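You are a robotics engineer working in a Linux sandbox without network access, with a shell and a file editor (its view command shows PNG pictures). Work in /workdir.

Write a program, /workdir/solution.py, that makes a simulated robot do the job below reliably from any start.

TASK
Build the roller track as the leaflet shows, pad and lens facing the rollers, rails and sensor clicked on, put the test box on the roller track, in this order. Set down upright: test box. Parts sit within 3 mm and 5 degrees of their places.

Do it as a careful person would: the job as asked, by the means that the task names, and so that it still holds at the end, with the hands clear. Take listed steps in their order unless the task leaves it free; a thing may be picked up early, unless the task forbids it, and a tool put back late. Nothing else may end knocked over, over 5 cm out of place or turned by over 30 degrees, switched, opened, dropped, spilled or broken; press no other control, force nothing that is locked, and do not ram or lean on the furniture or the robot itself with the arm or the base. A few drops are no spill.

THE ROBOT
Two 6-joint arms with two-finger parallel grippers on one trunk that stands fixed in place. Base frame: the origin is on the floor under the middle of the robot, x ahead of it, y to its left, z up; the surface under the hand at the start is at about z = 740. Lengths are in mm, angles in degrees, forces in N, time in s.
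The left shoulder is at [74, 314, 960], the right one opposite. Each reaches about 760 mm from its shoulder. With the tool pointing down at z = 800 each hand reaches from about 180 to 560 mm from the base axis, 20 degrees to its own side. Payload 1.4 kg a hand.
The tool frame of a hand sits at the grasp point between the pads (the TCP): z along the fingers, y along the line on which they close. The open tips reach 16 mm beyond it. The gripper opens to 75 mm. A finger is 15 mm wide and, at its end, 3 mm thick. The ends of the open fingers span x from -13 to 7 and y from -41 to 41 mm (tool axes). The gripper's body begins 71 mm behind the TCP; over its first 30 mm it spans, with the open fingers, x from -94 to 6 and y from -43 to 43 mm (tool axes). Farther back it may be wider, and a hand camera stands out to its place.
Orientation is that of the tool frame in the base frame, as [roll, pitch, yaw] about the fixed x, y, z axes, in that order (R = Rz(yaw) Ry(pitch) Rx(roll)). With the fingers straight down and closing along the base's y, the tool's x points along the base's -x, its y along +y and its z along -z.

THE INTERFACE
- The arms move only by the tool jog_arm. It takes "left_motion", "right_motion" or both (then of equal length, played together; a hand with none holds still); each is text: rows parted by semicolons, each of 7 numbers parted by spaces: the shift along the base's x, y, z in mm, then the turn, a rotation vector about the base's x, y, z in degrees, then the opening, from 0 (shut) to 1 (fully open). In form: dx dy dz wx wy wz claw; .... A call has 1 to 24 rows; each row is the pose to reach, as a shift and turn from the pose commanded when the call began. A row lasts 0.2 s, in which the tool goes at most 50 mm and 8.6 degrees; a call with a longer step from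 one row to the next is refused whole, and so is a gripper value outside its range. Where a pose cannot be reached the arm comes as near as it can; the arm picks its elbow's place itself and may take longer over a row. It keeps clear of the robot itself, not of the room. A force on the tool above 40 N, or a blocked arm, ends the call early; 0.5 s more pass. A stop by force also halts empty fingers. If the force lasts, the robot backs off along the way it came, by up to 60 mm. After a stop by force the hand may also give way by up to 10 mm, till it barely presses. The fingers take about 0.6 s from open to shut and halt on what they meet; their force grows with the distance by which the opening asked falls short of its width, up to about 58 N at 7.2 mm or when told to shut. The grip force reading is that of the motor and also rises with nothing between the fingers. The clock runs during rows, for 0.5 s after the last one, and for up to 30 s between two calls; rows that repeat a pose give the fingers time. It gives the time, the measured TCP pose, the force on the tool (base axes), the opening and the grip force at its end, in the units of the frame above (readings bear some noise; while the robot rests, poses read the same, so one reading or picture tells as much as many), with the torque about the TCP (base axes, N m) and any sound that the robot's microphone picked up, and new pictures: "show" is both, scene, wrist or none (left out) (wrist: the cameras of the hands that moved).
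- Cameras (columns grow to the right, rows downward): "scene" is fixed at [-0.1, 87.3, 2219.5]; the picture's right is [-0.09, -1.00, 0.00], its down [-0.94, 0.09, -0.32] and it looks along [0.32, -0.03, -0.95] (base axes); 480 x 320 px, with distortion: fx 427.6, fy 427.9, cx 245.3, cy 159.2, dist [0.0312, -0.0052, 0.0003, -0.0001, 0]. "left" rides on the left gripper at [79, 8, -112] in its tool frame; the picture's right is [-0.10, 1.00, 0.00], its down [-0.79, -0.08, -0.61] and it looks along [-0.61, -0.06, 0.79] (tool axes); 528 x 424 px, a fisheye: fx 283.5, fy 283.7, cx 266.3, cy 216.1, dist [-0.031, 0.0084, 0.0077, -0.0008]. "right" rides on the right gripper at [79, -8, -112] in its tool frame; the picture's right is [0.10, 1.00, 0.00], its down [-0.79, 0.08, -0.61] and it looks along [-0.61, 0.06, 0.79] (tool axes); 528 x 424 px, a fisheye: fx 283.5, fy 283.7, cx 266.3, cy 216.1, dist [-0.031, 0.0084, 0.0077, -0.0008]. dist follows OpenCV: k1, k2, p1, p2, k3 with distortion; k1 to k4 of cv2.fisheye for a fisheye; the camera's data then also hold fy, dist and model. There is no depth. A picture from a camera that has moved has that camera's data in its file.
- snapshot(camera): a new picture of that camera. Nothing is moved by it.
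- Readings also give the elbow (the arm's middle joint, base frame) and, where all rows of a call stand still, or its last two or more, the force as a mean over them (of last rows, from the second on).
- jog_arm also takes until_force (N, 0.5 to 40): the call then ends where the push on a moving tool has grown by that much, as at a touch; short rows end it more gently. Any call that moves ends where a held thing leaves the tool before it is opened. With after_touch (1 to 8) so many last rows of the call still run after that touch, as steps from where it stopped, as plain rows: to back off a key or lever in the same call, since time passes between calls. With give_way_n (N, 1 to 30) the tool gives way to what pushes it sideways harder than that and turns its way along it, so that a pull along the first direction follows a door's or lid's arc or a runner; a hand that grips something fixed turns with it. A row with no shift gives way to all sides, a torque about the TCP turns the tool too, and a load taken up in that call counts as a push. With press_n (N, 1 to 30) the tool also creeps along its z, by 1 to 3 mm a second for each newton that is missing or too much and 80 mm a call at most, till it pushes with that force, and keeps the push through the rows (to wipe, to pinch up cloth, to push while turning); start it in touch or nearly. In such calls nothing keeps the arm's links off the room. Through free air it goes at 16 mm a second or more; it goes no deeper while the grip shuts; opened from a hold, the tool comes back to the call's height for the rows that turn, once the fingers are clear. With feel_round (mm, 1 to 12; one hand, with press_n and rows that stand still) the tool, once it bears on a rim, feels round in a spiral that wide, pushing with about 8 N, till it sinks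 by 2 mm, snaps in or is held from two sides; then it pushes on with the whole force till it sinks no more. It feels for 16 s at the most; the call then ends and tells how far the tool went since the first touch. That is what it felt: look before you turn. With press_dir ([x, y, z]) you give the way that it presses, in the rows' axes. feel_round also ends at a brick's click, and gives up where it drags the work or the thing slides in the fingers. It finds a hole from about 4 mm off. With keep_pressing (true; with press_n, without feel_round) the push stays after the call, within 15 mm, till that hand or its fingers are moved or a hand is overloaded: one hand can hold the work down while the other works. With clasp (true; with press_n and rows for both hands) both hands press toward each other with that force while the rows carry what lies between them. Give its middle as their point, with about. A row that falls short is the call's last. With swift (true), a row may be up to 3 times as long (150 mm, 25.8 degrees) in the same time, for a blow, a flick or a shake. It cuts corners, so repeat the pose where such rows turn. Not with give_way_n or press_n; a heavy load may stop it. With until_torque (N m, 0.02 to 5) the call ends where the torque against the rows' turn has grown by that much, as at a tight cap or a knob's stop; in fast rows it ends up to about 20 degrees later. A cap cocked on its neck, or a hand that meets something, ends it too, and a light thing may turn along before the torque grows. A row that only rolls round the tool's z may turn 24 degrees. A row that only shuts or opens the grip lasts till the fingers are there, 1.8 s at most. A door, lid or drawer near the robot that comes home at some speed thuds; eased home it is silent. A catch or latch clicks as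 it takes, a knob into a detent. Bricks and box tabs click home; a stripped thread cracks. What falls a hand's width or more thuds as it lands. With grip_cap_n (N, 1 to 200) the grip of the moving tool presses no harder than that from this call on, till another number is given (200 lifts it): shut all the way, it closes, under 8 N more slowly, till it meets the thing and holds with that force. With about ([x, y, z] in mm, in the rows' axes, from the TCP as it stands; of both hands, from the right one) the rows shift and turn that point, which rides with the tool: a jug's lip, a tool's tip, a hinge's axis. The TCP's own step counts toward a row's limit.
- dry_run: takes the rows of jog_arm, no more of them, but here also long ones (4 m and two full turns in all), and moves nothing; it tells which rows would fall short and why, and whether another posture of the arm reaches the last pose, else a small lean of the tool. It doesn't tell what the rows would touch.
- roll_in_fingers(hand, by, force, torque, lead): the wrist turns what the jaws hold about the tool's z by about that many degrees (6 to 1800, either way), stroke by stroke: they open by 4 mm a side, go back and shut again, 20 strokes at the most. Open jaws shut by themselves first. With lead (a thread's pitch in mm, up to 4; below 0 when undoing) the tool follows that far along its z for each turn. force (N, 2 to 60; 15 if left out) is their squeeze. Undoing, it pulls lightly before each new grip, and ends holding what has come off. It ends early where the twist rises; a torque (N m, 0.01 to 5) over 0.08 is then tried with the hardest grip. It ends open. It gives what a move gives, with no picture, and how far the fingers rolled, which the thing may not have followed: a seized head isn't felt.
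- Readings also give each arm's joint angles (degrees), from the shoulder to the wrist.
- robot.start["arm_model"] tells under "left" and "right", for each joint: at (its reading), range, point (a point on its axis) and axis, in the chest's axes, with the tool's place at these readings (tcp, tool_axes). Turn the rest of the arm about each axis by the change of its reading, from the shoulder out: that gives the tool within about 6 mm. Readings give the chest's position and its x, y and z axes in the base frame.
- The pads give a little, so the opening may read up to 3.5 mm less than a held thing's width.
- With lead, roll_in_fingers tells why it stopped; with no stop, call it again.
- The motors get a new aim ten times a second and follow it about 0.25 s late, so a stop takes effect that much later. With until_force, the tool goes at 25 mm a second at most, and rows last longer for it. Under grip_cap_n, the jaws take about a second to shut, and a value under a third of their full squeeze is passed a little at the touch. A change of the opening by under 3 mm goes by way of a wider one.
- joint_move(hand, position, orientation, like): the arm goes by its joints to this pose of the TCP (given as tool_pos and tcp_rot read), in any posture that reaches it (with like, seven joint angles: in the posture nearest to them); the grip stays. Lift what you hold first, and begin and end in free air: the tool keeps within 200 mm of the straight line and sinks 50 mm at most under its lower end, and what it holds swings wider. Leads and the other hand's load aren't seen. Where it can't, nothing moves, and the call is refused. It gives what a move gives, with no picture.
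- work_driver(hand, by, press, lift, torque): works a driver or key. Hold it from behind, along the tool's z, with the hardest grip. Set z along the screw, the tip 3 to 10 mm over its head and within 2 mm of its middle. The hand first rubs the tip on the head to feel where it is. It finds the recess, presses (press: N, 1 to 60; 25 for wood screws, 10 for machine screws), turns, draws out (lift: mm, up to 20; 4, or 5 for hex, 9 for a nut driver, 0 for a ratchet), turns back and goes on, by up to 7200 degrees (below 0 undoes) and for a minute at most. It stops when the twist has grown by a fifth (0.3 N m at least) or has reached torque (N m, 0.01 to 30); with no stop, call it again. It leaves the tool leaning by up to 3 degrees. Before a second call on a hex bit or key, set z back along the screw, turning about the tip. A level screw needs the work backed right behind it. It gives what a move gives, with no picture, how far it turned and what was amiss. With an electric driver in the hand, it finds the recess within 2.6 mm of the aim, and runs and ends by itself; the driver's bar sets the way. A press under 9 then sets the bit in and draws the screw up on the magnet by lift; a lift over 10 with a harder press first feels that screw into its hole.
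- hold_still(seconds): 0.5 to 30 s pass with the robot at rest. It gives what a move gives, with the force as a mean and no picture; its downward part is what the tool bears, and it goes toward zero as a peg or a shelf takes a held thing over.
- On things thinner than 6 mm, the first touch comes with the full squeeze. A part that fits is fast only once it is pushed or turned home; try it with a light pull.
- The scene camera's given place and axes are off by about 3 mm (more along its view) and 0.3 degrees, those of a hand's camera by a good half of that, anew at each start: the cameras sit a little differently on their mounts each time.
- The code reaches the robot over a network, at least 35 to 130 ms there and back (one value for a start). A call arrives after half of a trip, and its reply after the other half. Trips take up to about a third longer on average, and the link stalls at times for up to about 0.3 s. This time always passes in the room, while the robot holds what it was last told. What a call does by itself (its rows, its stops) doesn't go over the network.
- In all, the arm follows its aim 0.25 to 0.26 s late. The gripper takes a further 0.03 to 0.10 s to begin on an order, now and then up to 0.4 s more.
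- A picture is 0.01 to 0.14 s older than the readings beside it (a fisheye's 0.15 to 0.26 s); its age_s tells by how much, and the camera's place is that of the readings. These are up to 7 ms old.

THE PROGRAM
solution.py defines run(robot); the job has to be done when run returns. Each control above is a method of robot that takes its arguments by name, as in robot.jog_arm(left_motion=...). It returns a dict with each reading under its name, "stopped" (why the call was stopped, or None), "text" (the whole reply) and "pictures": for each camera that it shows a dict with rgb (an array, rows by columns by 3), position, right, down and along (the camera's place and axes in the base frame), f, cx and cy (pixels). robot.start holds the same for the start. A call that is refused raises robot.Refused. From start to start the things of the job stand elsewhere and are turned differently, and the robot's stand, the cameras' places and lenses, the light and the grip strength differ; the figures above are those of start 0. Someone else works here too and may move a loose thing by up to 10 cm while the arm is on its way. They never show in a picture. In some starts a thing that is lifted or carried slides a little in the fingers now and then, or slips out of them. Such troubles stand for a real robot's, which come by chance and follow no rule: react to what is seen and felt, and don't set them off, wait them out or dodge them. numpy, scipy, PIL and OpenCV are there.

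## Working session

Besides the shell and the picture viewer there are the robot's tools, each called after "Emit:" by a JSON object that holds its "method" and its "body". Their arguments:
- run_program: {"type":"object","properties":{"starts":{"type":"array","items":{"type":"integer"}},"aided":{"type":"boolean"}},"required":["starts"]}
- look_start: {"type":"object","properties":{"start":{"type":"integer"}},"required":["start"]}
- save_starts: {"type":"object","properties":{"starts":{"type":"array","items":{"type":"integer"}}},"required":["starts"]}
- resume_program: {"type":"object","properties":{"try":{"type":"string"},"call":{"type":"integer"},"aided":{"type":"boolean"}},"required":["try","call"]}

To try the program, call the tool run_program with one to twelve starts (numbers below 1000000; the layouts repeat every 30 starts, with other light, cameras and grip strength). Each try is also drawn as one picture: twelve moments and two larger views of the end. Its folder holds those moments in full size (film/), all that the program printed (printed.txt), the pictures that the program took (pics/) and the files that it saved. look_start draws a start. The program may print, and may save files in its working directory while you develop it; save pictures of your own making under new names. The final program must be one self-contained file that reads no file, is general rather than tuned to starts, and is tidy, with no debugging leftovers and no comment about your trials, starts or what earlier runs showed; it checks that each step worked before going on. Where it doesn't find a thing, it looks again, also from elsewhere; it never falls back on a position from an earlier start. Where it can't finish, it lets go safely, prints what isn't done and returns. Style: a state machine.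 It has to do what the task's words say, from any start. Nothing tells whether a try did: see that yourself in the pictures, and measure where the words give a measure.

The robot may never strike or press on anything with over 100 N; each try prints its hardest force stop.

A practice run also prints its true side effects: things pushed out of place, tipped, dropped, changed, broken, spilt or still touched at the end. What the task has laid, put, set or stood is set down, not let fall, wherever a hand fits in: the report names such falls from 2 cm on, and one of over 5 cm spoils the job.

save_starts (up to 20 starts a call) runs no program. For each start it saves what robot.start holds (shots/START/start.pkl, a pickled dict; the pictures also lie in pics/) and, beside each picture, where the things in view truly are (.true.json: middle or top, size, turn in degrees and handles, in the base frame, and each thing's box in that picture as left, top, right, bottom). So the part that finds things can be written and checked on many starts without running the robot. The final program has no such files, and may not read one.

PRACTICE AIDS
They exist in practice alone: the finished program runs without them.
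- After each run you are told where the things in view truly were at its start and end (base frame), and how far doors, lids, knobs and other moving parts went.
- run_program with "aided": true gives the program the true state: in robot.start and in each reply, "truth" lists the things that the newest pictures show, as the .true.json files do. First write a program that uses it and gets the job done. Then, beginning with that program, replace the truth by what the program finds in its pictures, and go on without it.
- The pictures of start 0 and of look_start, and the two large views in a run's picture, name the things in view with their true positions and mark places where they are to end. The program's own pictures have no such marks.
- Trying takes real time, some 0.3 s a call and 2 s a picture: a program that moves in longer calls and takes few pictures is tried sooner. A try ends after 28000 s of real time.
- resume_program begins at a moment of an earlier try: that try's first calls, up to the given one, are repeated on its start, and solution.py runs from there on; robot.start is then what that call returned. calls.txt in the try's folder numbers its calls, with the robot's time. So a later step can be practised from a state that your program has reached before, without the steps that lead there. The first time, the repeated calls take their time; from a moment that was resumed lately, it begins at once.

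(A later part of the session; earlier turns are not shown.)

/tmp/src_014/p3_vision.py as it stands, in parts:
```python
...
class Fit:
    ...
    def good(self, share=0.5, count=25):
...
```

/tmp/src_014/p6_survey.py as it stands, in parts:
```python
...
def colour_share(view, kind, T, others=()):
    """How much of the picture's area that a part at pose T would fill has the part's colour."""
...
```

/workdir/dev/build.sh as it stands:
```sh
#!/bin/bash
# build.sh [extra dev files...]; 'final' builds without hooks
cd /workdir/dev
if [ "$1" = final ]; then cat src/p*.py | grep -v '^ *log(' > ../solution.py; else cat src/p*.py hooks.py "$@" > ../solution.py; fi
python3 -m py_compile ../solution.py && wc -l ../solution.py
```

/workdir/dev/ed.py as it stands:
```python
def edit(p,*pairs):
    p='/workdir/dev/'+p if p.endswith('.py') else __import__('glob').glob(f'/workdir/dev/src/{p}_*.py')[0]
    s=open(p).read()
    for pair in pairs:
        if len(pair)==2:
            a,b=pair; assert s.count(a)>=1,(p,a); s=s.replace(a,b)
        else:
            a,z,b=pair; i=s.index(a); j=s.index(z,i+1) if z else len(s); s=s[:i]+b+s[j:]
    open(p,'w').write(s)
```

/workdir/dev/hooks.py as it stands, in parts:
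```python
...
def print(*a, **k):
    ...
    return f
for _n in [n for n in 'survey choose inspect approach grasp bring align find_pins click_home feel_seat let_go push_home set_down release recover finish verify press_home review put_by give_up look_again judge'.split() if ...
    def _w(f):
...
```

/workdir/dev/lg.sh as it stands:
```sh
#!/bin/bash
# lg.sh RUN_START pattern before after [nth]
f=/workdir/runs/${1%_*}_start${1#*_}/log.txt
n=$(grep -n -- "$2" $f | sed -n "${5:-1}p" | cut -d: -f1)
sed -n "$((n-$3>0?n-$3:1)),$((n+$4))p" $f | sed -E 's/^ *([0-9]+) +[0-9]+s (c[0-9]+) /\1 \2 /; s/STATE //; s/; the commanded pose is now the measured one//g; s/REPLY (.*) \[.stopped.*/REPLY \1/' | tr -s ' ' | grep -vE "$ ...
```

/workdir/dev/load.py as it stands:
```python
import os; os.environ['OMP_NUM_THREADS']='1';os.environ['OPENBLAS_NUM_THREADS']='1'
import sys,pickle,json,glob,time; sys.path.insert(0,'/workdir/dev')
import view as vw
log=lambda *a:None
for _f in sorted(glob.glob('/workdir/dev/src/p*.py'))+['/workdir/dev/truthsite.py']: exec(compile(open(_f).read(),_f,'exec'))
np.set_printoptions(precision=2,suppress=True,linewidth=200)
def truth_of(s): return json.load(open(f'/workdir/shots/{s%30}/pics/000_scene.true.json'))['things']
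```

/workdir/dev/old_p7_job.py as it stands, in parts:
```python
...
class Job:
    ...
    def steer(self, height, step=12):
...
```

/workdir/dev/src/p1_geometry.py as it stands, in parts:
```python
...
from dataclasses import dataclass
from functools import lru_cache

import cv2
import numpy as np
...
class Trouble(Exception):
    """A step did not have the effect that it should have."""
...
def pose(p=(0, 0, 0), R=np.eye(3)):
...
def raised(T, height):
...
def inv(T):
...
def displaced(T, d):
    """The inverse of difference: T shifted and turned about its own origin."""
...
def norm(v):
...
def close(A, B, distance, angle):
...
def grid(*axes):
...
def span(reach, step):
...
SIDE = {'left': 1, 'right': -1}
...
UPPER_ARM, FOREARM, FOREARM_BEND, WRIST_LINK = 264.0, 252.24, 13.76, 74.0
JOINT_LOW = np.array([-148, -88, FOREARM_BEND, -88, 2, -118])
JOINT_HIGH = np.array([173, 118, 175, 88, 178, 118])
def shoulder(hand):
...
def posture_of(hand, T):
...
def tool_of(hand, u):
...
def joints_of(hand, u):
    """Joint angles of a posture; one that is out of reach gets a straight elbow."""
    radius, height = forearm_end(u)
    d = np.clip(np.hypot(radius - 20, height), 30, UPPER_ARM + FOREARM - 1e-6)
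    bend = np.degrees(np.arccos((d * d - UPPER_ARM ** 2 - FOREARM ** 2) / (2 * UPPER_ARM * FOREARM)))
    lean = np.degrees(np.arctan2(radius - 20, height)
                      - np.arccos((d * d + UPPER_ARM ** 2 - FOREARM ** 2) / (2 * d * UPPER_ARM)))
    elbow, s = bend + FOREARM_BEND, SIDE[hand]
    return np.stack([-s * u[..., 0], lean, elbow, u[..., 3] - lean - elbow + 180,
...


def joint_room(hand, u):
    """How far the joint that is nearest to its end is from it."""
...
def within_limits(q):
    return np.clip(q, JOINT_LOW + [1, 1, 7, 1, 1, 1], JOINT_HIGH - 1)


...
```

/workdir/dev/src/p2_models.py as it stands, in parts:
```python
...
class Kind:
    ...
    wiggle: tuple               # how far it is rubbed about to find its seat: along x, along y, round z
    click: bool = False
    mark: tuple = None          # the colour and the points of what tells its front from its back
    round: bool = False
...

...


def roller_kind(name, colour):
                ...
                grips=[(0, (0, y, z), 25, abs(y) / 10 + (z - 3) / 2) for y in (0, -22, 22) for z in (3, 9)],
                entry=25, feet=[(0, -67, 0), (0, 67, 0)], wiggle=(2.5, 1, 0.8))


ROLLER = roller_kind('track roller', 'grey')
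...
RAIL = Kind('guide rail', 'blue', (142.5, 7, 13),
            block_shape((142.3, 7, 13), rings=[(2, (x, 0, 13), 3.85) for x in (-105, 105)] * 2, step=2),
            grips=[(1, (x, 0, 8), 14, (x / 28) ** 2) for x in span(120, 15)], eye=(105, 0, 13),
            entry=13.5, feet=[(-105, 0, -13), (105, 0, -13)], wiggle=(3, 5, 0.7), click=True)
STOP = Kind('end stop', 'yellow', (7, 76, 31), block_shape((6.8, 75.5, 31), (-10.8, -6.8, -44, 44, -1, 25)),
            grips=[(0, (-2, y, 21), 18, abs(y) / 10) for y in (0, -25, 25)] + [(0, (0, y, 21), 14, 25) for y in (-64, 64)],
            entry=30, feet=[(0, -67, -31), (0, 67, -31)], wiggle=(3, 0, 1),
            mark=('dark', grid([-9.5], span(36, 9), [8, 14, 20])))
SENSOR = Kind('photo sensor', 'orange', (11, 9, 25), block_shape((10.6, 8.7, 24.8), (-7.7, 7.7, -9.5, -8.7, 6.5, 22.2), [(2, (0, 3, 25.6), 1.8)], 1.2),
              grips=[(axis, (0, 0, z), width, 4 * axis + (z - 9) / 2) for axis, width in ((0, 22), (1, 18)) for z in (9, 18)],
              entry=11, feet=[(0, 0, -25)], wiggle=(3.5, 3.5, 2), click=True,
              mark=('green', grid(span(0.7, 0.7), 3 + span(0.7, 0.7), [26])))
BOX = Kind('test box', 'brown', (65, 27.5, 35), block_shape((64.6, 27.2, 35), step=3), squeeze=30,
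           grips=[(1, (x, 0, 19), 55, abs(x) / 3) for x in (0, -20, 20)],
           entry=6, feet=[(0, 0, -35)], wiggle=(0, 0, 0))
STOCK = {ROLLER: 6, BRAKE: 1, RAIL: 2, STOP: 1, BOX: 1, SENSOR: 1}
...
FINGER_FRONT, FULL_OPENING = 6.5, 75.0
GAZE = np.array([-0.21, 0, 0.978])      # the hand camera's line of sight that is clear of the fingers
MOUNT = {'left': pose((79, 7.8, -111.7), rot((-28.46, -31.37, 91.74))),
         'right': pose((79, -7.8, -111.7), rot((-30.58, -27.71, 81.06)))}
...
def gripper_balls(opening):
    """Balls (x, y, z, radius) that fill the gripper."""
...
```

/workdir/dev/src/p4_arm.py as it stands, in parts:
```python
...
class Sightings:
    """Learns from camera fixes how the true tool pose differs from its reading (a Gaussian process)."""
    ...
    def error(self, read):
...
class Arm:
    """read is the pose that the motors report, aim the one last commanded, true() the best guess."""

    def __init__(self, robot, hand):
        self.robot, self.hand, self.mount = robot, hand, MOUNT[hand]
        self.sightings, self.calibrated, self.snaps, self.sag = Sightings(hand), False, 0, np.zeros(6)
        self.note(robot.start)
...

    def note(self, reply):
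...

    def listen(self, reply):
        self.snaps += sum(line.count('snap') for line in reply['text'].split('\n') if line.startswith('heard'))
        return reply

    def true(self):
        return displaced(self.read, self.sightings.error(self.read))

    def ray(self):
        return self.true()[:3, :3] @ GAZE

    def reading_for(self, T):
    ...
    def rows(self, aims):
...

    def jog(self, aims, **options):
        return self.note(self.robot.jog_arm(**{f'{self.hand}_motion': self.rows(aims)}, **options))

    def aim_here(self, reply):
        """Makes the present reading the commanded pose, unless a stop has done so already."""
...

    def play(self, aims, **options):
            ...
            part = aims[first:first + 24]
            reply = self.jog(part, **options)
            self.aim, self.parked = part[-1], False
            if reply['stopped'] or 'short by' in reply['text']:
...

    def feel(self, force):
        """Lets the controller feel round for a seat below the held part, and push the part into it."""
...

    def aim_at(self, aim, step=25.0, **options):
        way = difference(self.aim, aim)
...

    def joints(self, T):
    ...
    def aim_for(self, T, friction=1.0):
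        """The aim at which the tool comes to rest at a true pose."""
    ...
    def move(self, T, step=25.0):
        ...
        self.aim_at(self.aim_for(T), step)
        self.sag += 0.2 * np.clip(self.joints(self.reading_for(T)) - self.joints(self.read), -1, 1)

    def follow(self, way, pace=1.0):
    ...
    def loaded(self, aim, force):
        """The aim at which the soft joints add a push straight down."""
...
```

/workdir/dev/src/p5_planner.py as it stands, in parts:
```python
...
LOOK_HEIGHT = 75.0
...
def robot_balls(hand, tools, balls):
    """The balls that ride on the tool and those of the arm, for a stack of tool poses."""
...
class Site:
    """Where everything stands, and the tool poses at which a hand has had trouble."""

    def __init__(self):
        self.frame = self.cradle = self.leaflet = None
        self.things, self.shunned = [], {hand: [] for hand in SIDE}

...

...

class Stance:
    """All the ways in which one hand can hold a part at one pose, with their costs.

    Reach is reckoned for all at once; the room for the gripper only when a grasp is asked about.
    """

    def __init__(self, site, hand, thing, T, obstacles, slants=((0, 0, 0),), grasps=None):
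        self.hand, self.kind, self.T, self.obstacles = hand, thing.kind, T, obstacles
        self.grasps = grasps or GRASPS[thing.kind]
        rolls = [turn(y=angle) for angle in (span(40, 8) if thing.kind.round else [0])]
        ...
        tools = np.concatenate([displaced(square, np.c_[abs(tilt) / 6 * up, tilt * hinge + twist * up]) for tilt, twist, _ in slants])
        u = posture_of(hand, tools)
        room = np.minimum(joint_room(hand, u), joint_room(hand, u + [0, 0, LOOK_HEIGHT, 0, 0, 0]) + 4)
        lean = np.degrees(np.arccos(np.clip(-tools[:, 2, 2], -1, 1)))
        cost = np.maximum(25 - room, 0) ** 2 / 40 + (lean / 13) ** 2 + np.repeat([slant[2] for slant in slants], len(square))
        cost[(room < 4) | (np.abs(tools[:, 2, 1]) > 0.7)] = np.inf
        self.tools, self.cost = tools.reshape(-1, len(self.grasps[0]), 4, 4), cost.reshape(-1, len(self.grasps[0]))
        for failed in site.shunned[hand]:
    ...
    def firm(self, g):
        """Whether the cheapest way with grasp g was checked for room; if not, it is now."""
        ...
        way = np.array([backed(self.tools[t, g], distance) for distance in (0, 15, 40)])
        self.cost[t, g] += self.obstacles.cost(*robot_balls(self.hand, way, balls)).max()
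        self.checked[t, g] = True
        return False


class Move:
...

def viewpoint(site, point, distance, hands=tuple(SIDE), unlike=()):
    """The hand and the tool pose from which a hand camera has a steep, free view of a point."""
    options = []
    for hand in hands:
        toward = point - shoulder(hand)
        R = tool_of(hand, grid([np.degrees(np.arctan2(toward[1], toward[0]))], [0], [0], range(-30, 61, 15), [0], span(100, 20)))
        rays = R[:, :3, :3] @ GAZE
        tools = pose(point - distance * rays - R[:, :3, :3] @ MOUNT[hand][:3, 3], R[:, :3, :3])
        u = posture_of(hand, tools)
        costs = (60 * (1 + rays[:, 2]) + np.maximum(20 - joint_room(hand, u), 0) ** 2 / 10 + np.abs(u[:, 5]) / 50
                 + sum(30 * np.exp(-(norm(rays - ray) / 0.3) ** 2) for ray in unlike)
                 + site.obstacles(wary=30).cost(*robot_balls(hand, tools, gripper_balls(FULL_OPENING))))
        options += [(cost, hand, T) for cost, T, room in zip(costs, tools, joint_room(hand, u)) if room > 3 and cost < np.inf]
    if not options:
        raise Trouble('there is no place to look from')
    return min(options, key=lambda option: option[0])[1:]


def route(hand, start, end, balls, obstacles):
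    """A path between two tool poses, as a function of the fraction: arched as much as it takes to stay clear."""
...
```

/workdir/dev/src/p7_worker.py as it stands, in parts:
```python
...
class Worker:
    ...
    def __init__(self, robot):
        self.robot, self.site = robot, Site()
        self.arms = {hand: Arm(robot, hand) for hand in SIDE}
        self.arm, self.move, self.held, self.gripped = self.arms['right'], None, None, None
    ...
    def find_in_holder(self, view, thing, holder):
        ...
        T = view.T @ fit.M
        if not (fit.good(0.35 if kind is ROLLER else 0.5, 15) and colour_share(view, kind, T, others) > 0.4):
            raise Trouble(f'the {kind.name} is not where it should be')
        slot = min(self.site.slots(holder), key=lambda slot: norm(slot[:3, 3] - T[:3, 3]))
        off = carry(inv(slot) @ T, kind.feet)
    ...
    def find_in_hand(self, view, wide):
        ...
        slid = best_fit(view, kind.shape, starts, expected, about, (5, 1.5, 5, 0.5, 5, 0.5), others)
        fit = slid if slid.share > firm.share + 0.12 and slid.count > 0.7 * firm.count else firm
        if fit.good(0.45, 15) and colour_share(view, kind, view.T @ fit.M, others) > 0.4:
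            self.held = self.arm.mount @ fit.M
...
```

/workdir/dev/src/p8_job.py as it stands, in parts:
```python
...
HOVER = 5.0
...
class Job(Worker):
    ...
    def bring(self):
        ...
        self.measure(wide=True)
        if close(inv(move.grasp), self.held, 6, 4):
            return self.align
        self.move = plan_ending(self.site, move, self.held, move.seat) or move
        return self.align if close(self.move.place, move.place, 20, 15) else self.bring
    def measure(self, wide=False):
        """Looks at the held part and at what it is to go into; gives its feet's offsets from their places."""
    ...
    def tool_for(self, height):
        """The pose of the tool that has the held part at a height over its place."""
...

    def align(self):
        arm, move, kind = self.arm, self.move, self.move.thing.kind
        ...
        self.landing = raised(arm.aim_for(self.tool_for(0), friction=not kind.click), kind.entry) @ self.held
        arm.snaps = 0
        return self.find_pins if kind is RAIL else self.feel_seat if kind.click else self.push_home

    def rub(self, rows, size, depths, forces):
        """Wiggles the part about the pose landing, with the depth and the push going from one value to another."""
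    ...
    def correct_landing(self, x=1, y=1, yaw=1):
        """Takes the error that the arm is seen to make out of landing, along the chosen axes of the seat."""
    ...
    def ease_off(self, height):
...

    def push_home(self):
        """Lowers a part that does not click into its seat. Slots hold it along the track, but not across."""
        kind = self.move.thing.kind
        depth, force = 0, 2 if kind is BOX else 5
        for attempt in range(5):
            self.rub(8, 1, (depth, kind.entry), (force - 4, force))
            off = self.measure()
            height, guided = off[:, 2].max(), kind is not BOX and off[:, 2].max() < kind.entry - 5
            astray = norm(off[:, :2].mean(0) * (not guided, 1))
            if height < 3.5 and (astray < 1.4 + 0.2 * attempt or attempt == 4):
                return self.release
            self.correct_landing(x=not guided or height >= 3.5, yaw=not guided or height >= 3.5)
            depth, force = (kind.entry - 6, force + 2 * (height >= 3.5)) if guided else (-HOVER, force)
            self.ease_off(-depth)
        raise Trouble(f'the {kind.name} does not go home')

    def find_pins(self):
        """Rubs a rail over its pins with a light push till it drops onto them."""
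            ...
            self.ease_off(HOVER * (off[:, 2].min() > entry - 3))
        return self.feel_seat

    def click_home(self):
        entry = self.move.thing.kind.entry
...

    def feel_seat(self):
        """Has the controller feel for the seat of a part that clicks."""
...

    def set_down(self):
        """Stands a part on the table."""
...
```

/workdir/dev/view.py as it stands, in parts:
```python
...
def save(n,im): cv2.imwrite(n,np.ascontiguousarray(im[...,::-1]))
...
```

```bash
cd /workdir/dev; W=150 ./lg.sh 017_37 "track roller is not where" 6 1;  W=150 ./lg.sh 017_37 "track roller is not where" 6 1 2; W=150 ./lg.sh 017_37 "grip is 0.2" 3 12 | cut -c1-150; W=150 X="fit n" ./lg.sh 017_39 "not in its place" 14 1
```

```text
174 c104 p24 fit n86 0.77 of 123 [-0. -1. -0.2 -0.1 -0. -0. ]
174 c104 p24 colour grey 0.46 132
174 c104 p24 hover [-1.4 -2.8 -2.3 0.2 0.4 -0.2]
178 c108 p25 fit n1490 0.75 of 1188 [ 0.6 -1.2 0.8 0. -0.1 -0.2]
178 c108 p25 fit n86 0.75 of 124 [-0. -0.1 -0.1 -0.3 -0. -0. ]
178 c108 p25 colour grey 0.32 132
178 c108 p25 PRINT grasp: the track roller is not where it should be
178 c108 p25 recover
223 c137 p32 seated [ 0. -1.1 0. 0. 0. 0. ]
223 c137 p32 choose
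223 c137 p32 approach track roller left seat [626.6 461.8 766. ] [510.6 156.6 783.5] tool [ 0.4 0.1 -0.9] [ 0.1 0. -1. ] grasp [0. 0. 9.] [ 0. -0.1 -1
229 c140 p33 fit n1404 0.75 of 996 [ 1.3 -1.4 1. 0.2 -0.1 -0.2]
229 c140 p33 fit n86 0.77 of 123 [ 0.5 0.5 -0.9 -0.2 -0. -0.2]
229 c140 p33 colour grey 0.31 132
229 c140 p33 PRINT approach: the track roller is not where it should be
229 c140 p33 recover
541 c356 p84 colour yellow 0.99 558
541 c356 p84 hover [-0.8 0.1 -2.5 -0.3 0.6 0.3]
543 c357 p84 down [-0.5 1.8 -1.8 -0.3 0.2 0.1]
546 c359 p84 PRINT grasp: the grip is 0.2 mm wide, not 18
546 c359 p84 recover
548 c361 p84 look_again
555 c365 p85 colour 0.73 [-2. 2.] 180
555 c365 p85 fit n548 0.85 of 247 [-1.8 -0.6 0.3 0.2 -0.6 -0.6]
555 c365 p85 fit n548 0.75 of 331 [ 0.2 -2.3 0.4 0. -0.6 -0.5]
555 c365 p85 fit n548 0.85 of 247 [-0. -0. 0.3 0.2 -0.6 -0. ]
555 c365 p85 fit n548 0.75 of 331 [ 0.1 0.4 0.4 0. -0.6 0. ]
555 c365 p85 facing [1.54 0.25]
555 c365 p85 colour yellow 1.0 521
555 c365 p85 choose
555 c365 p85 approach end stop right seat [ 484.3 -354.5 771. ] [510.9 -46.4 799. ] tool [-0. -0.5 -0.9] [ 0.5 0. -0.9] grasp [-2. 25. 21.] [ 0. 0.5 -
563 c368 p86 colour 0.57 [ 2. -33.] -180
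584 c368 p89 feet [-0.6 1.3 -1.7] turn [ 0.2 0. -0.2]
590 c372 p90 colour brown 0.95 670
590 c372 p90 feet [-0.3 0.8 -1.8] turn [ 0.2 -0. 0.2]
590 c372 p90 release
595 c375 p90 verify
596 c377 p91 colour brown 0.98 744
596 c377 p91 judge
596 c377 p91 seated [-2.8 -0.2 -1.8 -0.2 -0. 0.6]
596 c377 p91 PRINT The test box is not in its place.
596 c377 p91 choose
```

```bash
cd /workdir; python3 -c "
from PIL import Image
a=Image.open('start0/pics/000_scene.png');print(a.size); b=Image.open('runs/017_start47/film.png');print(b.size); b.crop((0,int(b.size[1]*0.55),b.size[0],b.size[1])).save('/tmp/a.png')"; ls runs/017_start47 runs/017_start47/film | head -30
```

```text
(480, 320)
(1280, 1000)
runs/017_start47:
calls.txt
film
film.png
log.txt
pics
pics.pkl
printed.txt
solution.py

runs/017_start47/film:
00_0s.png
01_23s.png
02_66s.png
03_93s.png
04_121s.png
05_152s.png
06_214s.png
07_271s.png
08_335s.png
09_415s.png
10_575s.png
11_621s.png
```

View /tmp/a.png

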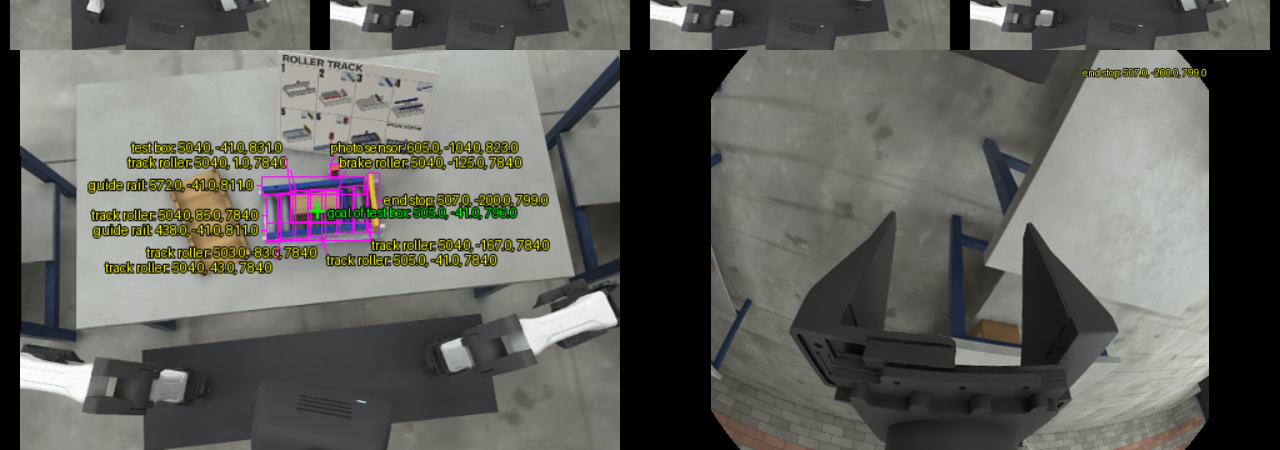

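```bash
cd /workdir/dev; cat > /tmp/e.py <<'E'
import sys; sys.path.insert(0,'/workdir/dev')
from ed import edit
edit('p1',('one that is out of reach gets a straight elbow','one that is out of reach gets an almost straight elbow'),
 ('UPPER_ARM + FOREARM - 1e-6','UPPER_ARM + FOREARM - 1'),
 ('np.clip(q, JOINT_LOW + [1, 1, 7, 1, 1, 1], JOINT_HIGH - 1)','np.clip(q, JOINT_LOW + 1, JOINT_HIGH - 1)'))
edit('p2',('''    click: bool = False
''','''    aim: tuple                  # how near to its seat it has to be steered, along x and y
    play: tuple = (0, 0)        # whether its seat leaves it free along x and y
    click: bool = False
'''),
('wiggle=(2.5, 1, 0.8))','wiggle=(2.5, 1, 0.8), aim=(2.5, 1.4))'),
('wiggle=(3, 5, 0.7), click=True)','wiggle=(3, 5, 0.7), aim=(2, 2.5), click=True)'),
('wiggle=(3, 0, 1),','wiggle=(3, 0, 1), aim=(2.5, 1.5), play=(0, 1),'),
('wiggle=(3.5, 3.5, 2), click=True,','wiggle=(3.5, 3.5, 2), aim=(0.9, 0.9), click=True,'),
('wiggle=(0, 0, 0))','wiggle=(0, 0, 0), aim=(1.5, 1.5), play=(1, 1))'))
edit('p4',('    def listen(self, reply):','    def true(self):','''    def listen(self, reply):
        """A part snaps as it clicks on, and pops as it comes off again."""
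        for line in reply['text'].split('\\n'):
            if line.startswith('heard') and ('snap' in line or 'pop' in line):
                self.clicked = line.rfind('snap') > line.rfind('pop')
        return reply

'''),
('self.sightings, self.calibrated, self.snaps, self.sag = Sightings(hand), False, 0, np.zeros(6)','self.sightings, self.calibrated, self.clicked, self.sag = Sightings(hand), False, False, np.zeros(6)'),
('    def jog(self, aims, **options):','    def aim_here',''),
('            reply = self.jog(part, **options)\n',"            reply = self.note(self.robot.jog_arm(**{f'{self.hand}_motion': self.rows(part)}, **options))\n"),
('    def feel(self, force):','    def aim_at',''),
('        self.sag += 0.2 * np.clip(self.joints(self.reading_for(T)) - self.joints(self.read), -1, 1)\n',
'''        left_over = self.joints(self.reading_for(T)) - self.joints(self.read)
        if np.abs(left_over).max() < 2:
            self.sag = np.clip(self.sag + 0.2 * np.clip(left_over, -1, 1), -0.8, 0.8)
'''))
edit('p5',('''    """Where everything stands, and the tool poses at which a hand has had trouble."""

    def __init__(self):
        self.frame = self.cradle = self.leaflet = None
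''','''    """Where everything stands, how each arm errs, and the tool poses at which a hand has had trouble."""

    def __init__(self):
        self.frame = self.cradle = self.leaflet = None
        self.sightings = {hand: Sightings(hand) for hand in SIDE}
'''),
('class Stance:','''def strain(hand, tools):
    """The cost of working near the ends of the joints, at these tool poses and above them."""
    u = posture_of(hand, tools)
    room = np.minimum(joint_room(hand, u), joint_room(hand, u + [0, 0, 0.7 * LOOK_HEIGHT, 0, 0, 0]) + 4)
    return np.where(room < -2.5, np.inf, np.maximum(25 - room, 0) ** 2 / 40 + 12 * np.maximum(4 - room, 0))


class Stance:'''),
('''        self.hand, self.kind, self.T, self.obstacles = hand, thing.kind, T, obstacles
''','''        self.hand, self.kind, self.T, self.obstacles, self.sightings = hand, thing.kind, T, obstacles, site.sightings[hand]
'''),
('        u = posture_of(hand, tools)\n        room = np.minimum(joint_room(hand, u), joint_room(hand, u + [0, 0, LOOK','        self.tools, self.cost =','''        lean = np.degrees(np.arccos(np.clip(-tools[:, 2, 2], -1, 1)))
        cost = strain(hand, tools) + (lean / 13) ** 2 + np.repeat([slant[2] for slant in slants], len(square))
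        cost[np.abs(tools[:, 2, 1]) > 0.7] = np.inf
'''),
('''Reach is reckoned for all at once; the room for the gripper only when a grasp is asked about.''','''Reach is reckoned for all at once; the room for the gripper and the arm's error only when a grasp is asked about.'''),
('''        self.cost[t, g] += self.obstacles.cost(*robot_balls(self.hand, way, balls)).max()
''','''        self.cost[t, g] += self.obstacles.cost(*robot_balls(self.hand, way, balls)).max()
        if self.cost[t, g] < np.inf:
            planned, read = strain(self.hand, np.array([way[0], displaced(way[0], -self.sightings.error(way[0]))]))
            self.cost[t, g] += max(0, min(read, 150) - planned)
'''),
('def viewpoint(','def route(','''def viewpoint(site, point, distance, hands=tuple(SIDE), unlike=()):
    """The hand and the tool pose from which a hand camera has a steep, free view of a point."""
    options, obstacles = [], site.obstacles(wary=30)
    for hand, stretch in product(hands, (1, 1.3, 1.7)):
        toward = point - shoulder(hand)
        R = tool_of(hand, grid([np.degrees(np.arctan2(toward[1], toward[0]))], [0], [0], range(-30, 76, 15), [0], span(100, 20)))
        rays = R[:, :3, :3] @ GAZE
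        tools = pose(point - stretch * distance * rays - R[:, :3, :3] @ MOUNT[hand][:3, 3], R[:, :3, :3])
        u = posture_of(hand, tools)
        costs = (60 * (1 + rays[:, 2]) + np.maximum(20 - joint_room(hand, u), 0) ** 2 / 10 + np.abs(u[:, 5]) / 50
                 + sum(30 * np.exp(-(norm(rays - ray) / 0.3) ** 2) for ray in unlike) + 60 * (stretch - 1)
                 + obstacles.cost(*robot_balls(hand, tools, gripper_balls(FULL_OPENING))))
        options += [(cost, hand, T) for cost, T, room in zip(costs, tools, joint_room(hand, u)) if room > 3 and cost < np.inf]
    if not options:
        raise Trouble('there is no place to look from')
    return min(options, key=lambda option: option[0])[1:]


'''))
edit('p1',('from functools import lru_cache\n','from functools import lru_cache\nfrom itertools import product\n'))
edit('p4',('def __init__(self, robot, hand):','def __init__(self, robot, hand, sightings):'),('= Sightings(hand), False, False','= sightings, False, False'))
edit('p7',('{hand: Arm(robot, hand) for hand in SIDE}','{hand: Arm(robot, hand, self.site.sightings[hand]) for hand in SIDE}'),
('and colour_share(view, kind, T, others) > 0.4):\n            raise Trouble(f\'the {kind.name} is not where it should be','and colour_share(view, kind, T, others) > 0.4\n                or kind is ROLLER and fit.good(0.68, 60)):\n            raise Trouble(f\'the {kind.name} is not where it should be'),
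('slid.share > firm.share + 0.12 and','slid.share > firm.share + 0.08 + 8 / (firm.count + 1) and'),
('''        if fit.good(0.45, 15) and colour_share(view, kind, view.T @ fit.M, others) > 0.4:''','''        if fit.good(0.45, 15) and (kind is ROLLER or colour_share(view, kind, view.T @ fit.M, others) > 0.4):'''))
edit('p8',('arm.snaps','arm.clicked'),
('    def align(self):','    def rub(','''    def steer(self, shift=(0, 0)):
        """Brings the held part just over its seat, or by a shift beside it, and notes the aim that lands it there."""
        arm, move, kind = self.arm, self.move, self.move.thing.kind
        aside = pose(move.rest[:3, :2] @ shift)
        for attempt in range(6):
            arm.move(aside @ self.tool_for(kind.entry + HOVER), 12)
            off = np.abs(self.measure() - (*shift, kind.entry + HOVER)).max(0)
            if (off < np.array([*kind.aim, 4]) * (1 + 0.15 * attempt)).all():
                break
        if off.max() > 7:
            raise Trouble(f'the {kind.name} does not come over its seat')
        self.landing = raised(arm.aim_for(aside @ self.tool_for(0), friction=kind is not RAIL), kind.entry) @ self.held
        arm.clicked = False

    def align(self):
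        kind = self.move.thing.kind
        if self.move.seat is None and not kind.round:
            return self.set_down
        self.steer()
        return self.find_pins if kind is RAIL else self.find_post if kind is SENSOR else self.push_home

'''),
('    def push_home(self):','    def find_pins','''    def push_home(self):
        """Lowers a part that does not click into its seat. Once its slots guide it, it only has to sit right across."""
        kind, depth = self.move.thing.kind, 0
        for attempt in range(5):
            self.rub(8, 1, (depth, kind.entry), (0, 4 if kind.round else 2))
            off = self.measure()
            height, astray = off[:, 2].max(), norm(off[:, :2].mean(0) * kind.play)
            guided = height < max(kind.entry / 2, 5)
            if guided and (attempt == 4 or height < 5 + 2 * attempt and astray < 1.3 + 0.2 * attempt):
                return self.release
            self.correct_landing(*(kind.play + (kind is BOX,) if guided else ()))
            depth = kind.entry - 8 if guided else -HOVER
            self.ease_off(-depth)
        raise Trouble(f'the {kind.name} does not go home')

'''),
('''        return self.feel_seat

    def click_home''','''        raise Trouble('the rail does not find its pins')

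    def find_post(self):
        """Lowers the sensor onto its post. Where it stays on top, it is tried a little to one side."""
        arm, move = self.arm, self.move
        across = np.cross((move.place @ move.grasp)[:3, 1], (0, 0, 1)) @ move.rest[:3, :2]
        for shift in (1.8, -1.8, 0, 3.3, -3.3, 0):
            arm.aim_at(raised(self.landing, -SENSOR.entry - 1) @ inv(self.held), 4)
            off = self.measure()
            if arm.clicked or off[0, 2] < 5.5 and norm(off[0, :2]) < 5:
                return self.click_home
            arm.move(raised(arm.true(), SENSOR.entry + HOVER + 2 - off[0, 2]), 8)
            self.steer(shift * across)
        raise Trouble('the sensor does not find its post')

    def click_home'''),
('''        if not self.arm.clicked:
            self.arm.feel(18)
''',''),
('    def feel_seat(self):','    def set_down',''),
('''            if not arm.clicked:
                arm.aim_at(arm.loaded(aim, force), 6)
''','''            if not arm.clicked:
                with suppress(Trouble):
                    arm.aim_at(arm.loaded(aim, force), 6)
'''),
('''        if close(inv(move.grasp), self.held, 6, 4):
            return self.align
''','''        if close(inv(move.grasp), self.held, 6, 4) and strain(move.hand, self.arm.reading_for(self.tool_for(0))) < 60:
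            return self.align
'''))
edit('hooks.py',('feel_seat','find_post'))
E
python3 /tmp/e.py && ./build.sh && cat truthsite.py && (python3 tplan.py 2 0 7 10  > /tmp/a.txt & python3 tplan.py 16 9 29 25 > /tmp/b.txt; wait; cat /tmp/a.txt /tmp/b.txt)
```

```text
2055 ../solution.py
LEAF=__import__('pickle').load(open('/workdir/dev/leaf.pkl','rb'))
KINDS={k.name:k for k in GRASPS}
def leaflet_pose(x,y,yaw):
    # card axes: x across, y up the slant, z toward the reader
    return flat(x,y,yaw)@pose((0,-96,0))@turn(x=55)
def site_from_truth(truth,layout):
    things=[];cr=None
    for o in truth:
        n=o['name']
        if n=='roller track': fr=flat(*o['top'][:2],o['yaw'])
        elif n in KINDS:
            k=KINDS[n];T=flat(*o['centre'][:2],o['yaw']+(90 if k.round else 0),o['centre'][2])
            if k is STOP: T=T@pose((2,0,0))
            things.append(Thing(k,T))
        elif n=='roller cradle': cr=flat(*o['centre'][:2],o['yaw']+90)
    if cr is None:
        r=[t for t in things if t.kind.round];b=[t for t in r if t.kind is BRAKE][0]
        cr=b.T@pose((42*np.sign(b.T[0,0]),0,-26))
    things=[t for t in things if not t.kind.round]
    things+=[Thing(BRAKE if i==2 else ROLLER,cr@pose((x*np.sign(cr[0,0]),0,26))) for i,x in enumerate(SLOT_X)]
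    s=Site(); s.frame,s.cradle,s.leaflet,s.things=fr,cr,leaflet_pose(*LEAF[layout]),things; return s
2 13 28s raiL219(45/46t12) raiL1(8/8) stoR56(61t11/60) senR>70(11/11) senL37(49/49) boxL36(46t11/45)
0 12 9s raiL32(45/45) raiR5(15/15) stoR2(15/15) senR39(46t11/45) boxR33(45/45)
7 15 12s senL>54(11/11) raiL26(23/23) raiL1(0/0) stoR>39(15/15) stoR4(15/15) senL19(38/38) boxR>37(0/0) boxL4(8/8)
10 13 13s raiL27(23/23) raiL7(15/15) stoR4(15/15) senL>113(40t22/38) senL19(38/38) boxR37(45/45)
16 14 15s senR>103(40t11/38) raiL42(45/45) raiR4(15/15) stoR>36(0/0) stoR4(8/8) senR18(38/38) boxR16(37/38)
9 12 13s raiR11(23/23) raiR57(37t22/30) stoR5(0/0) senR16(23/23) boxR1(8/8)
29 12 16s raiL5(8/8) raiL65(22t22/0) stoR0(0/0) senR56(34t11/34) boxL11(11t11/0)
25 13 7s senR>73(30/30) raiL31(23/23) raiL7(15/15) stoR2(15/15) senR24(45/45) boxR26(45/45)
```

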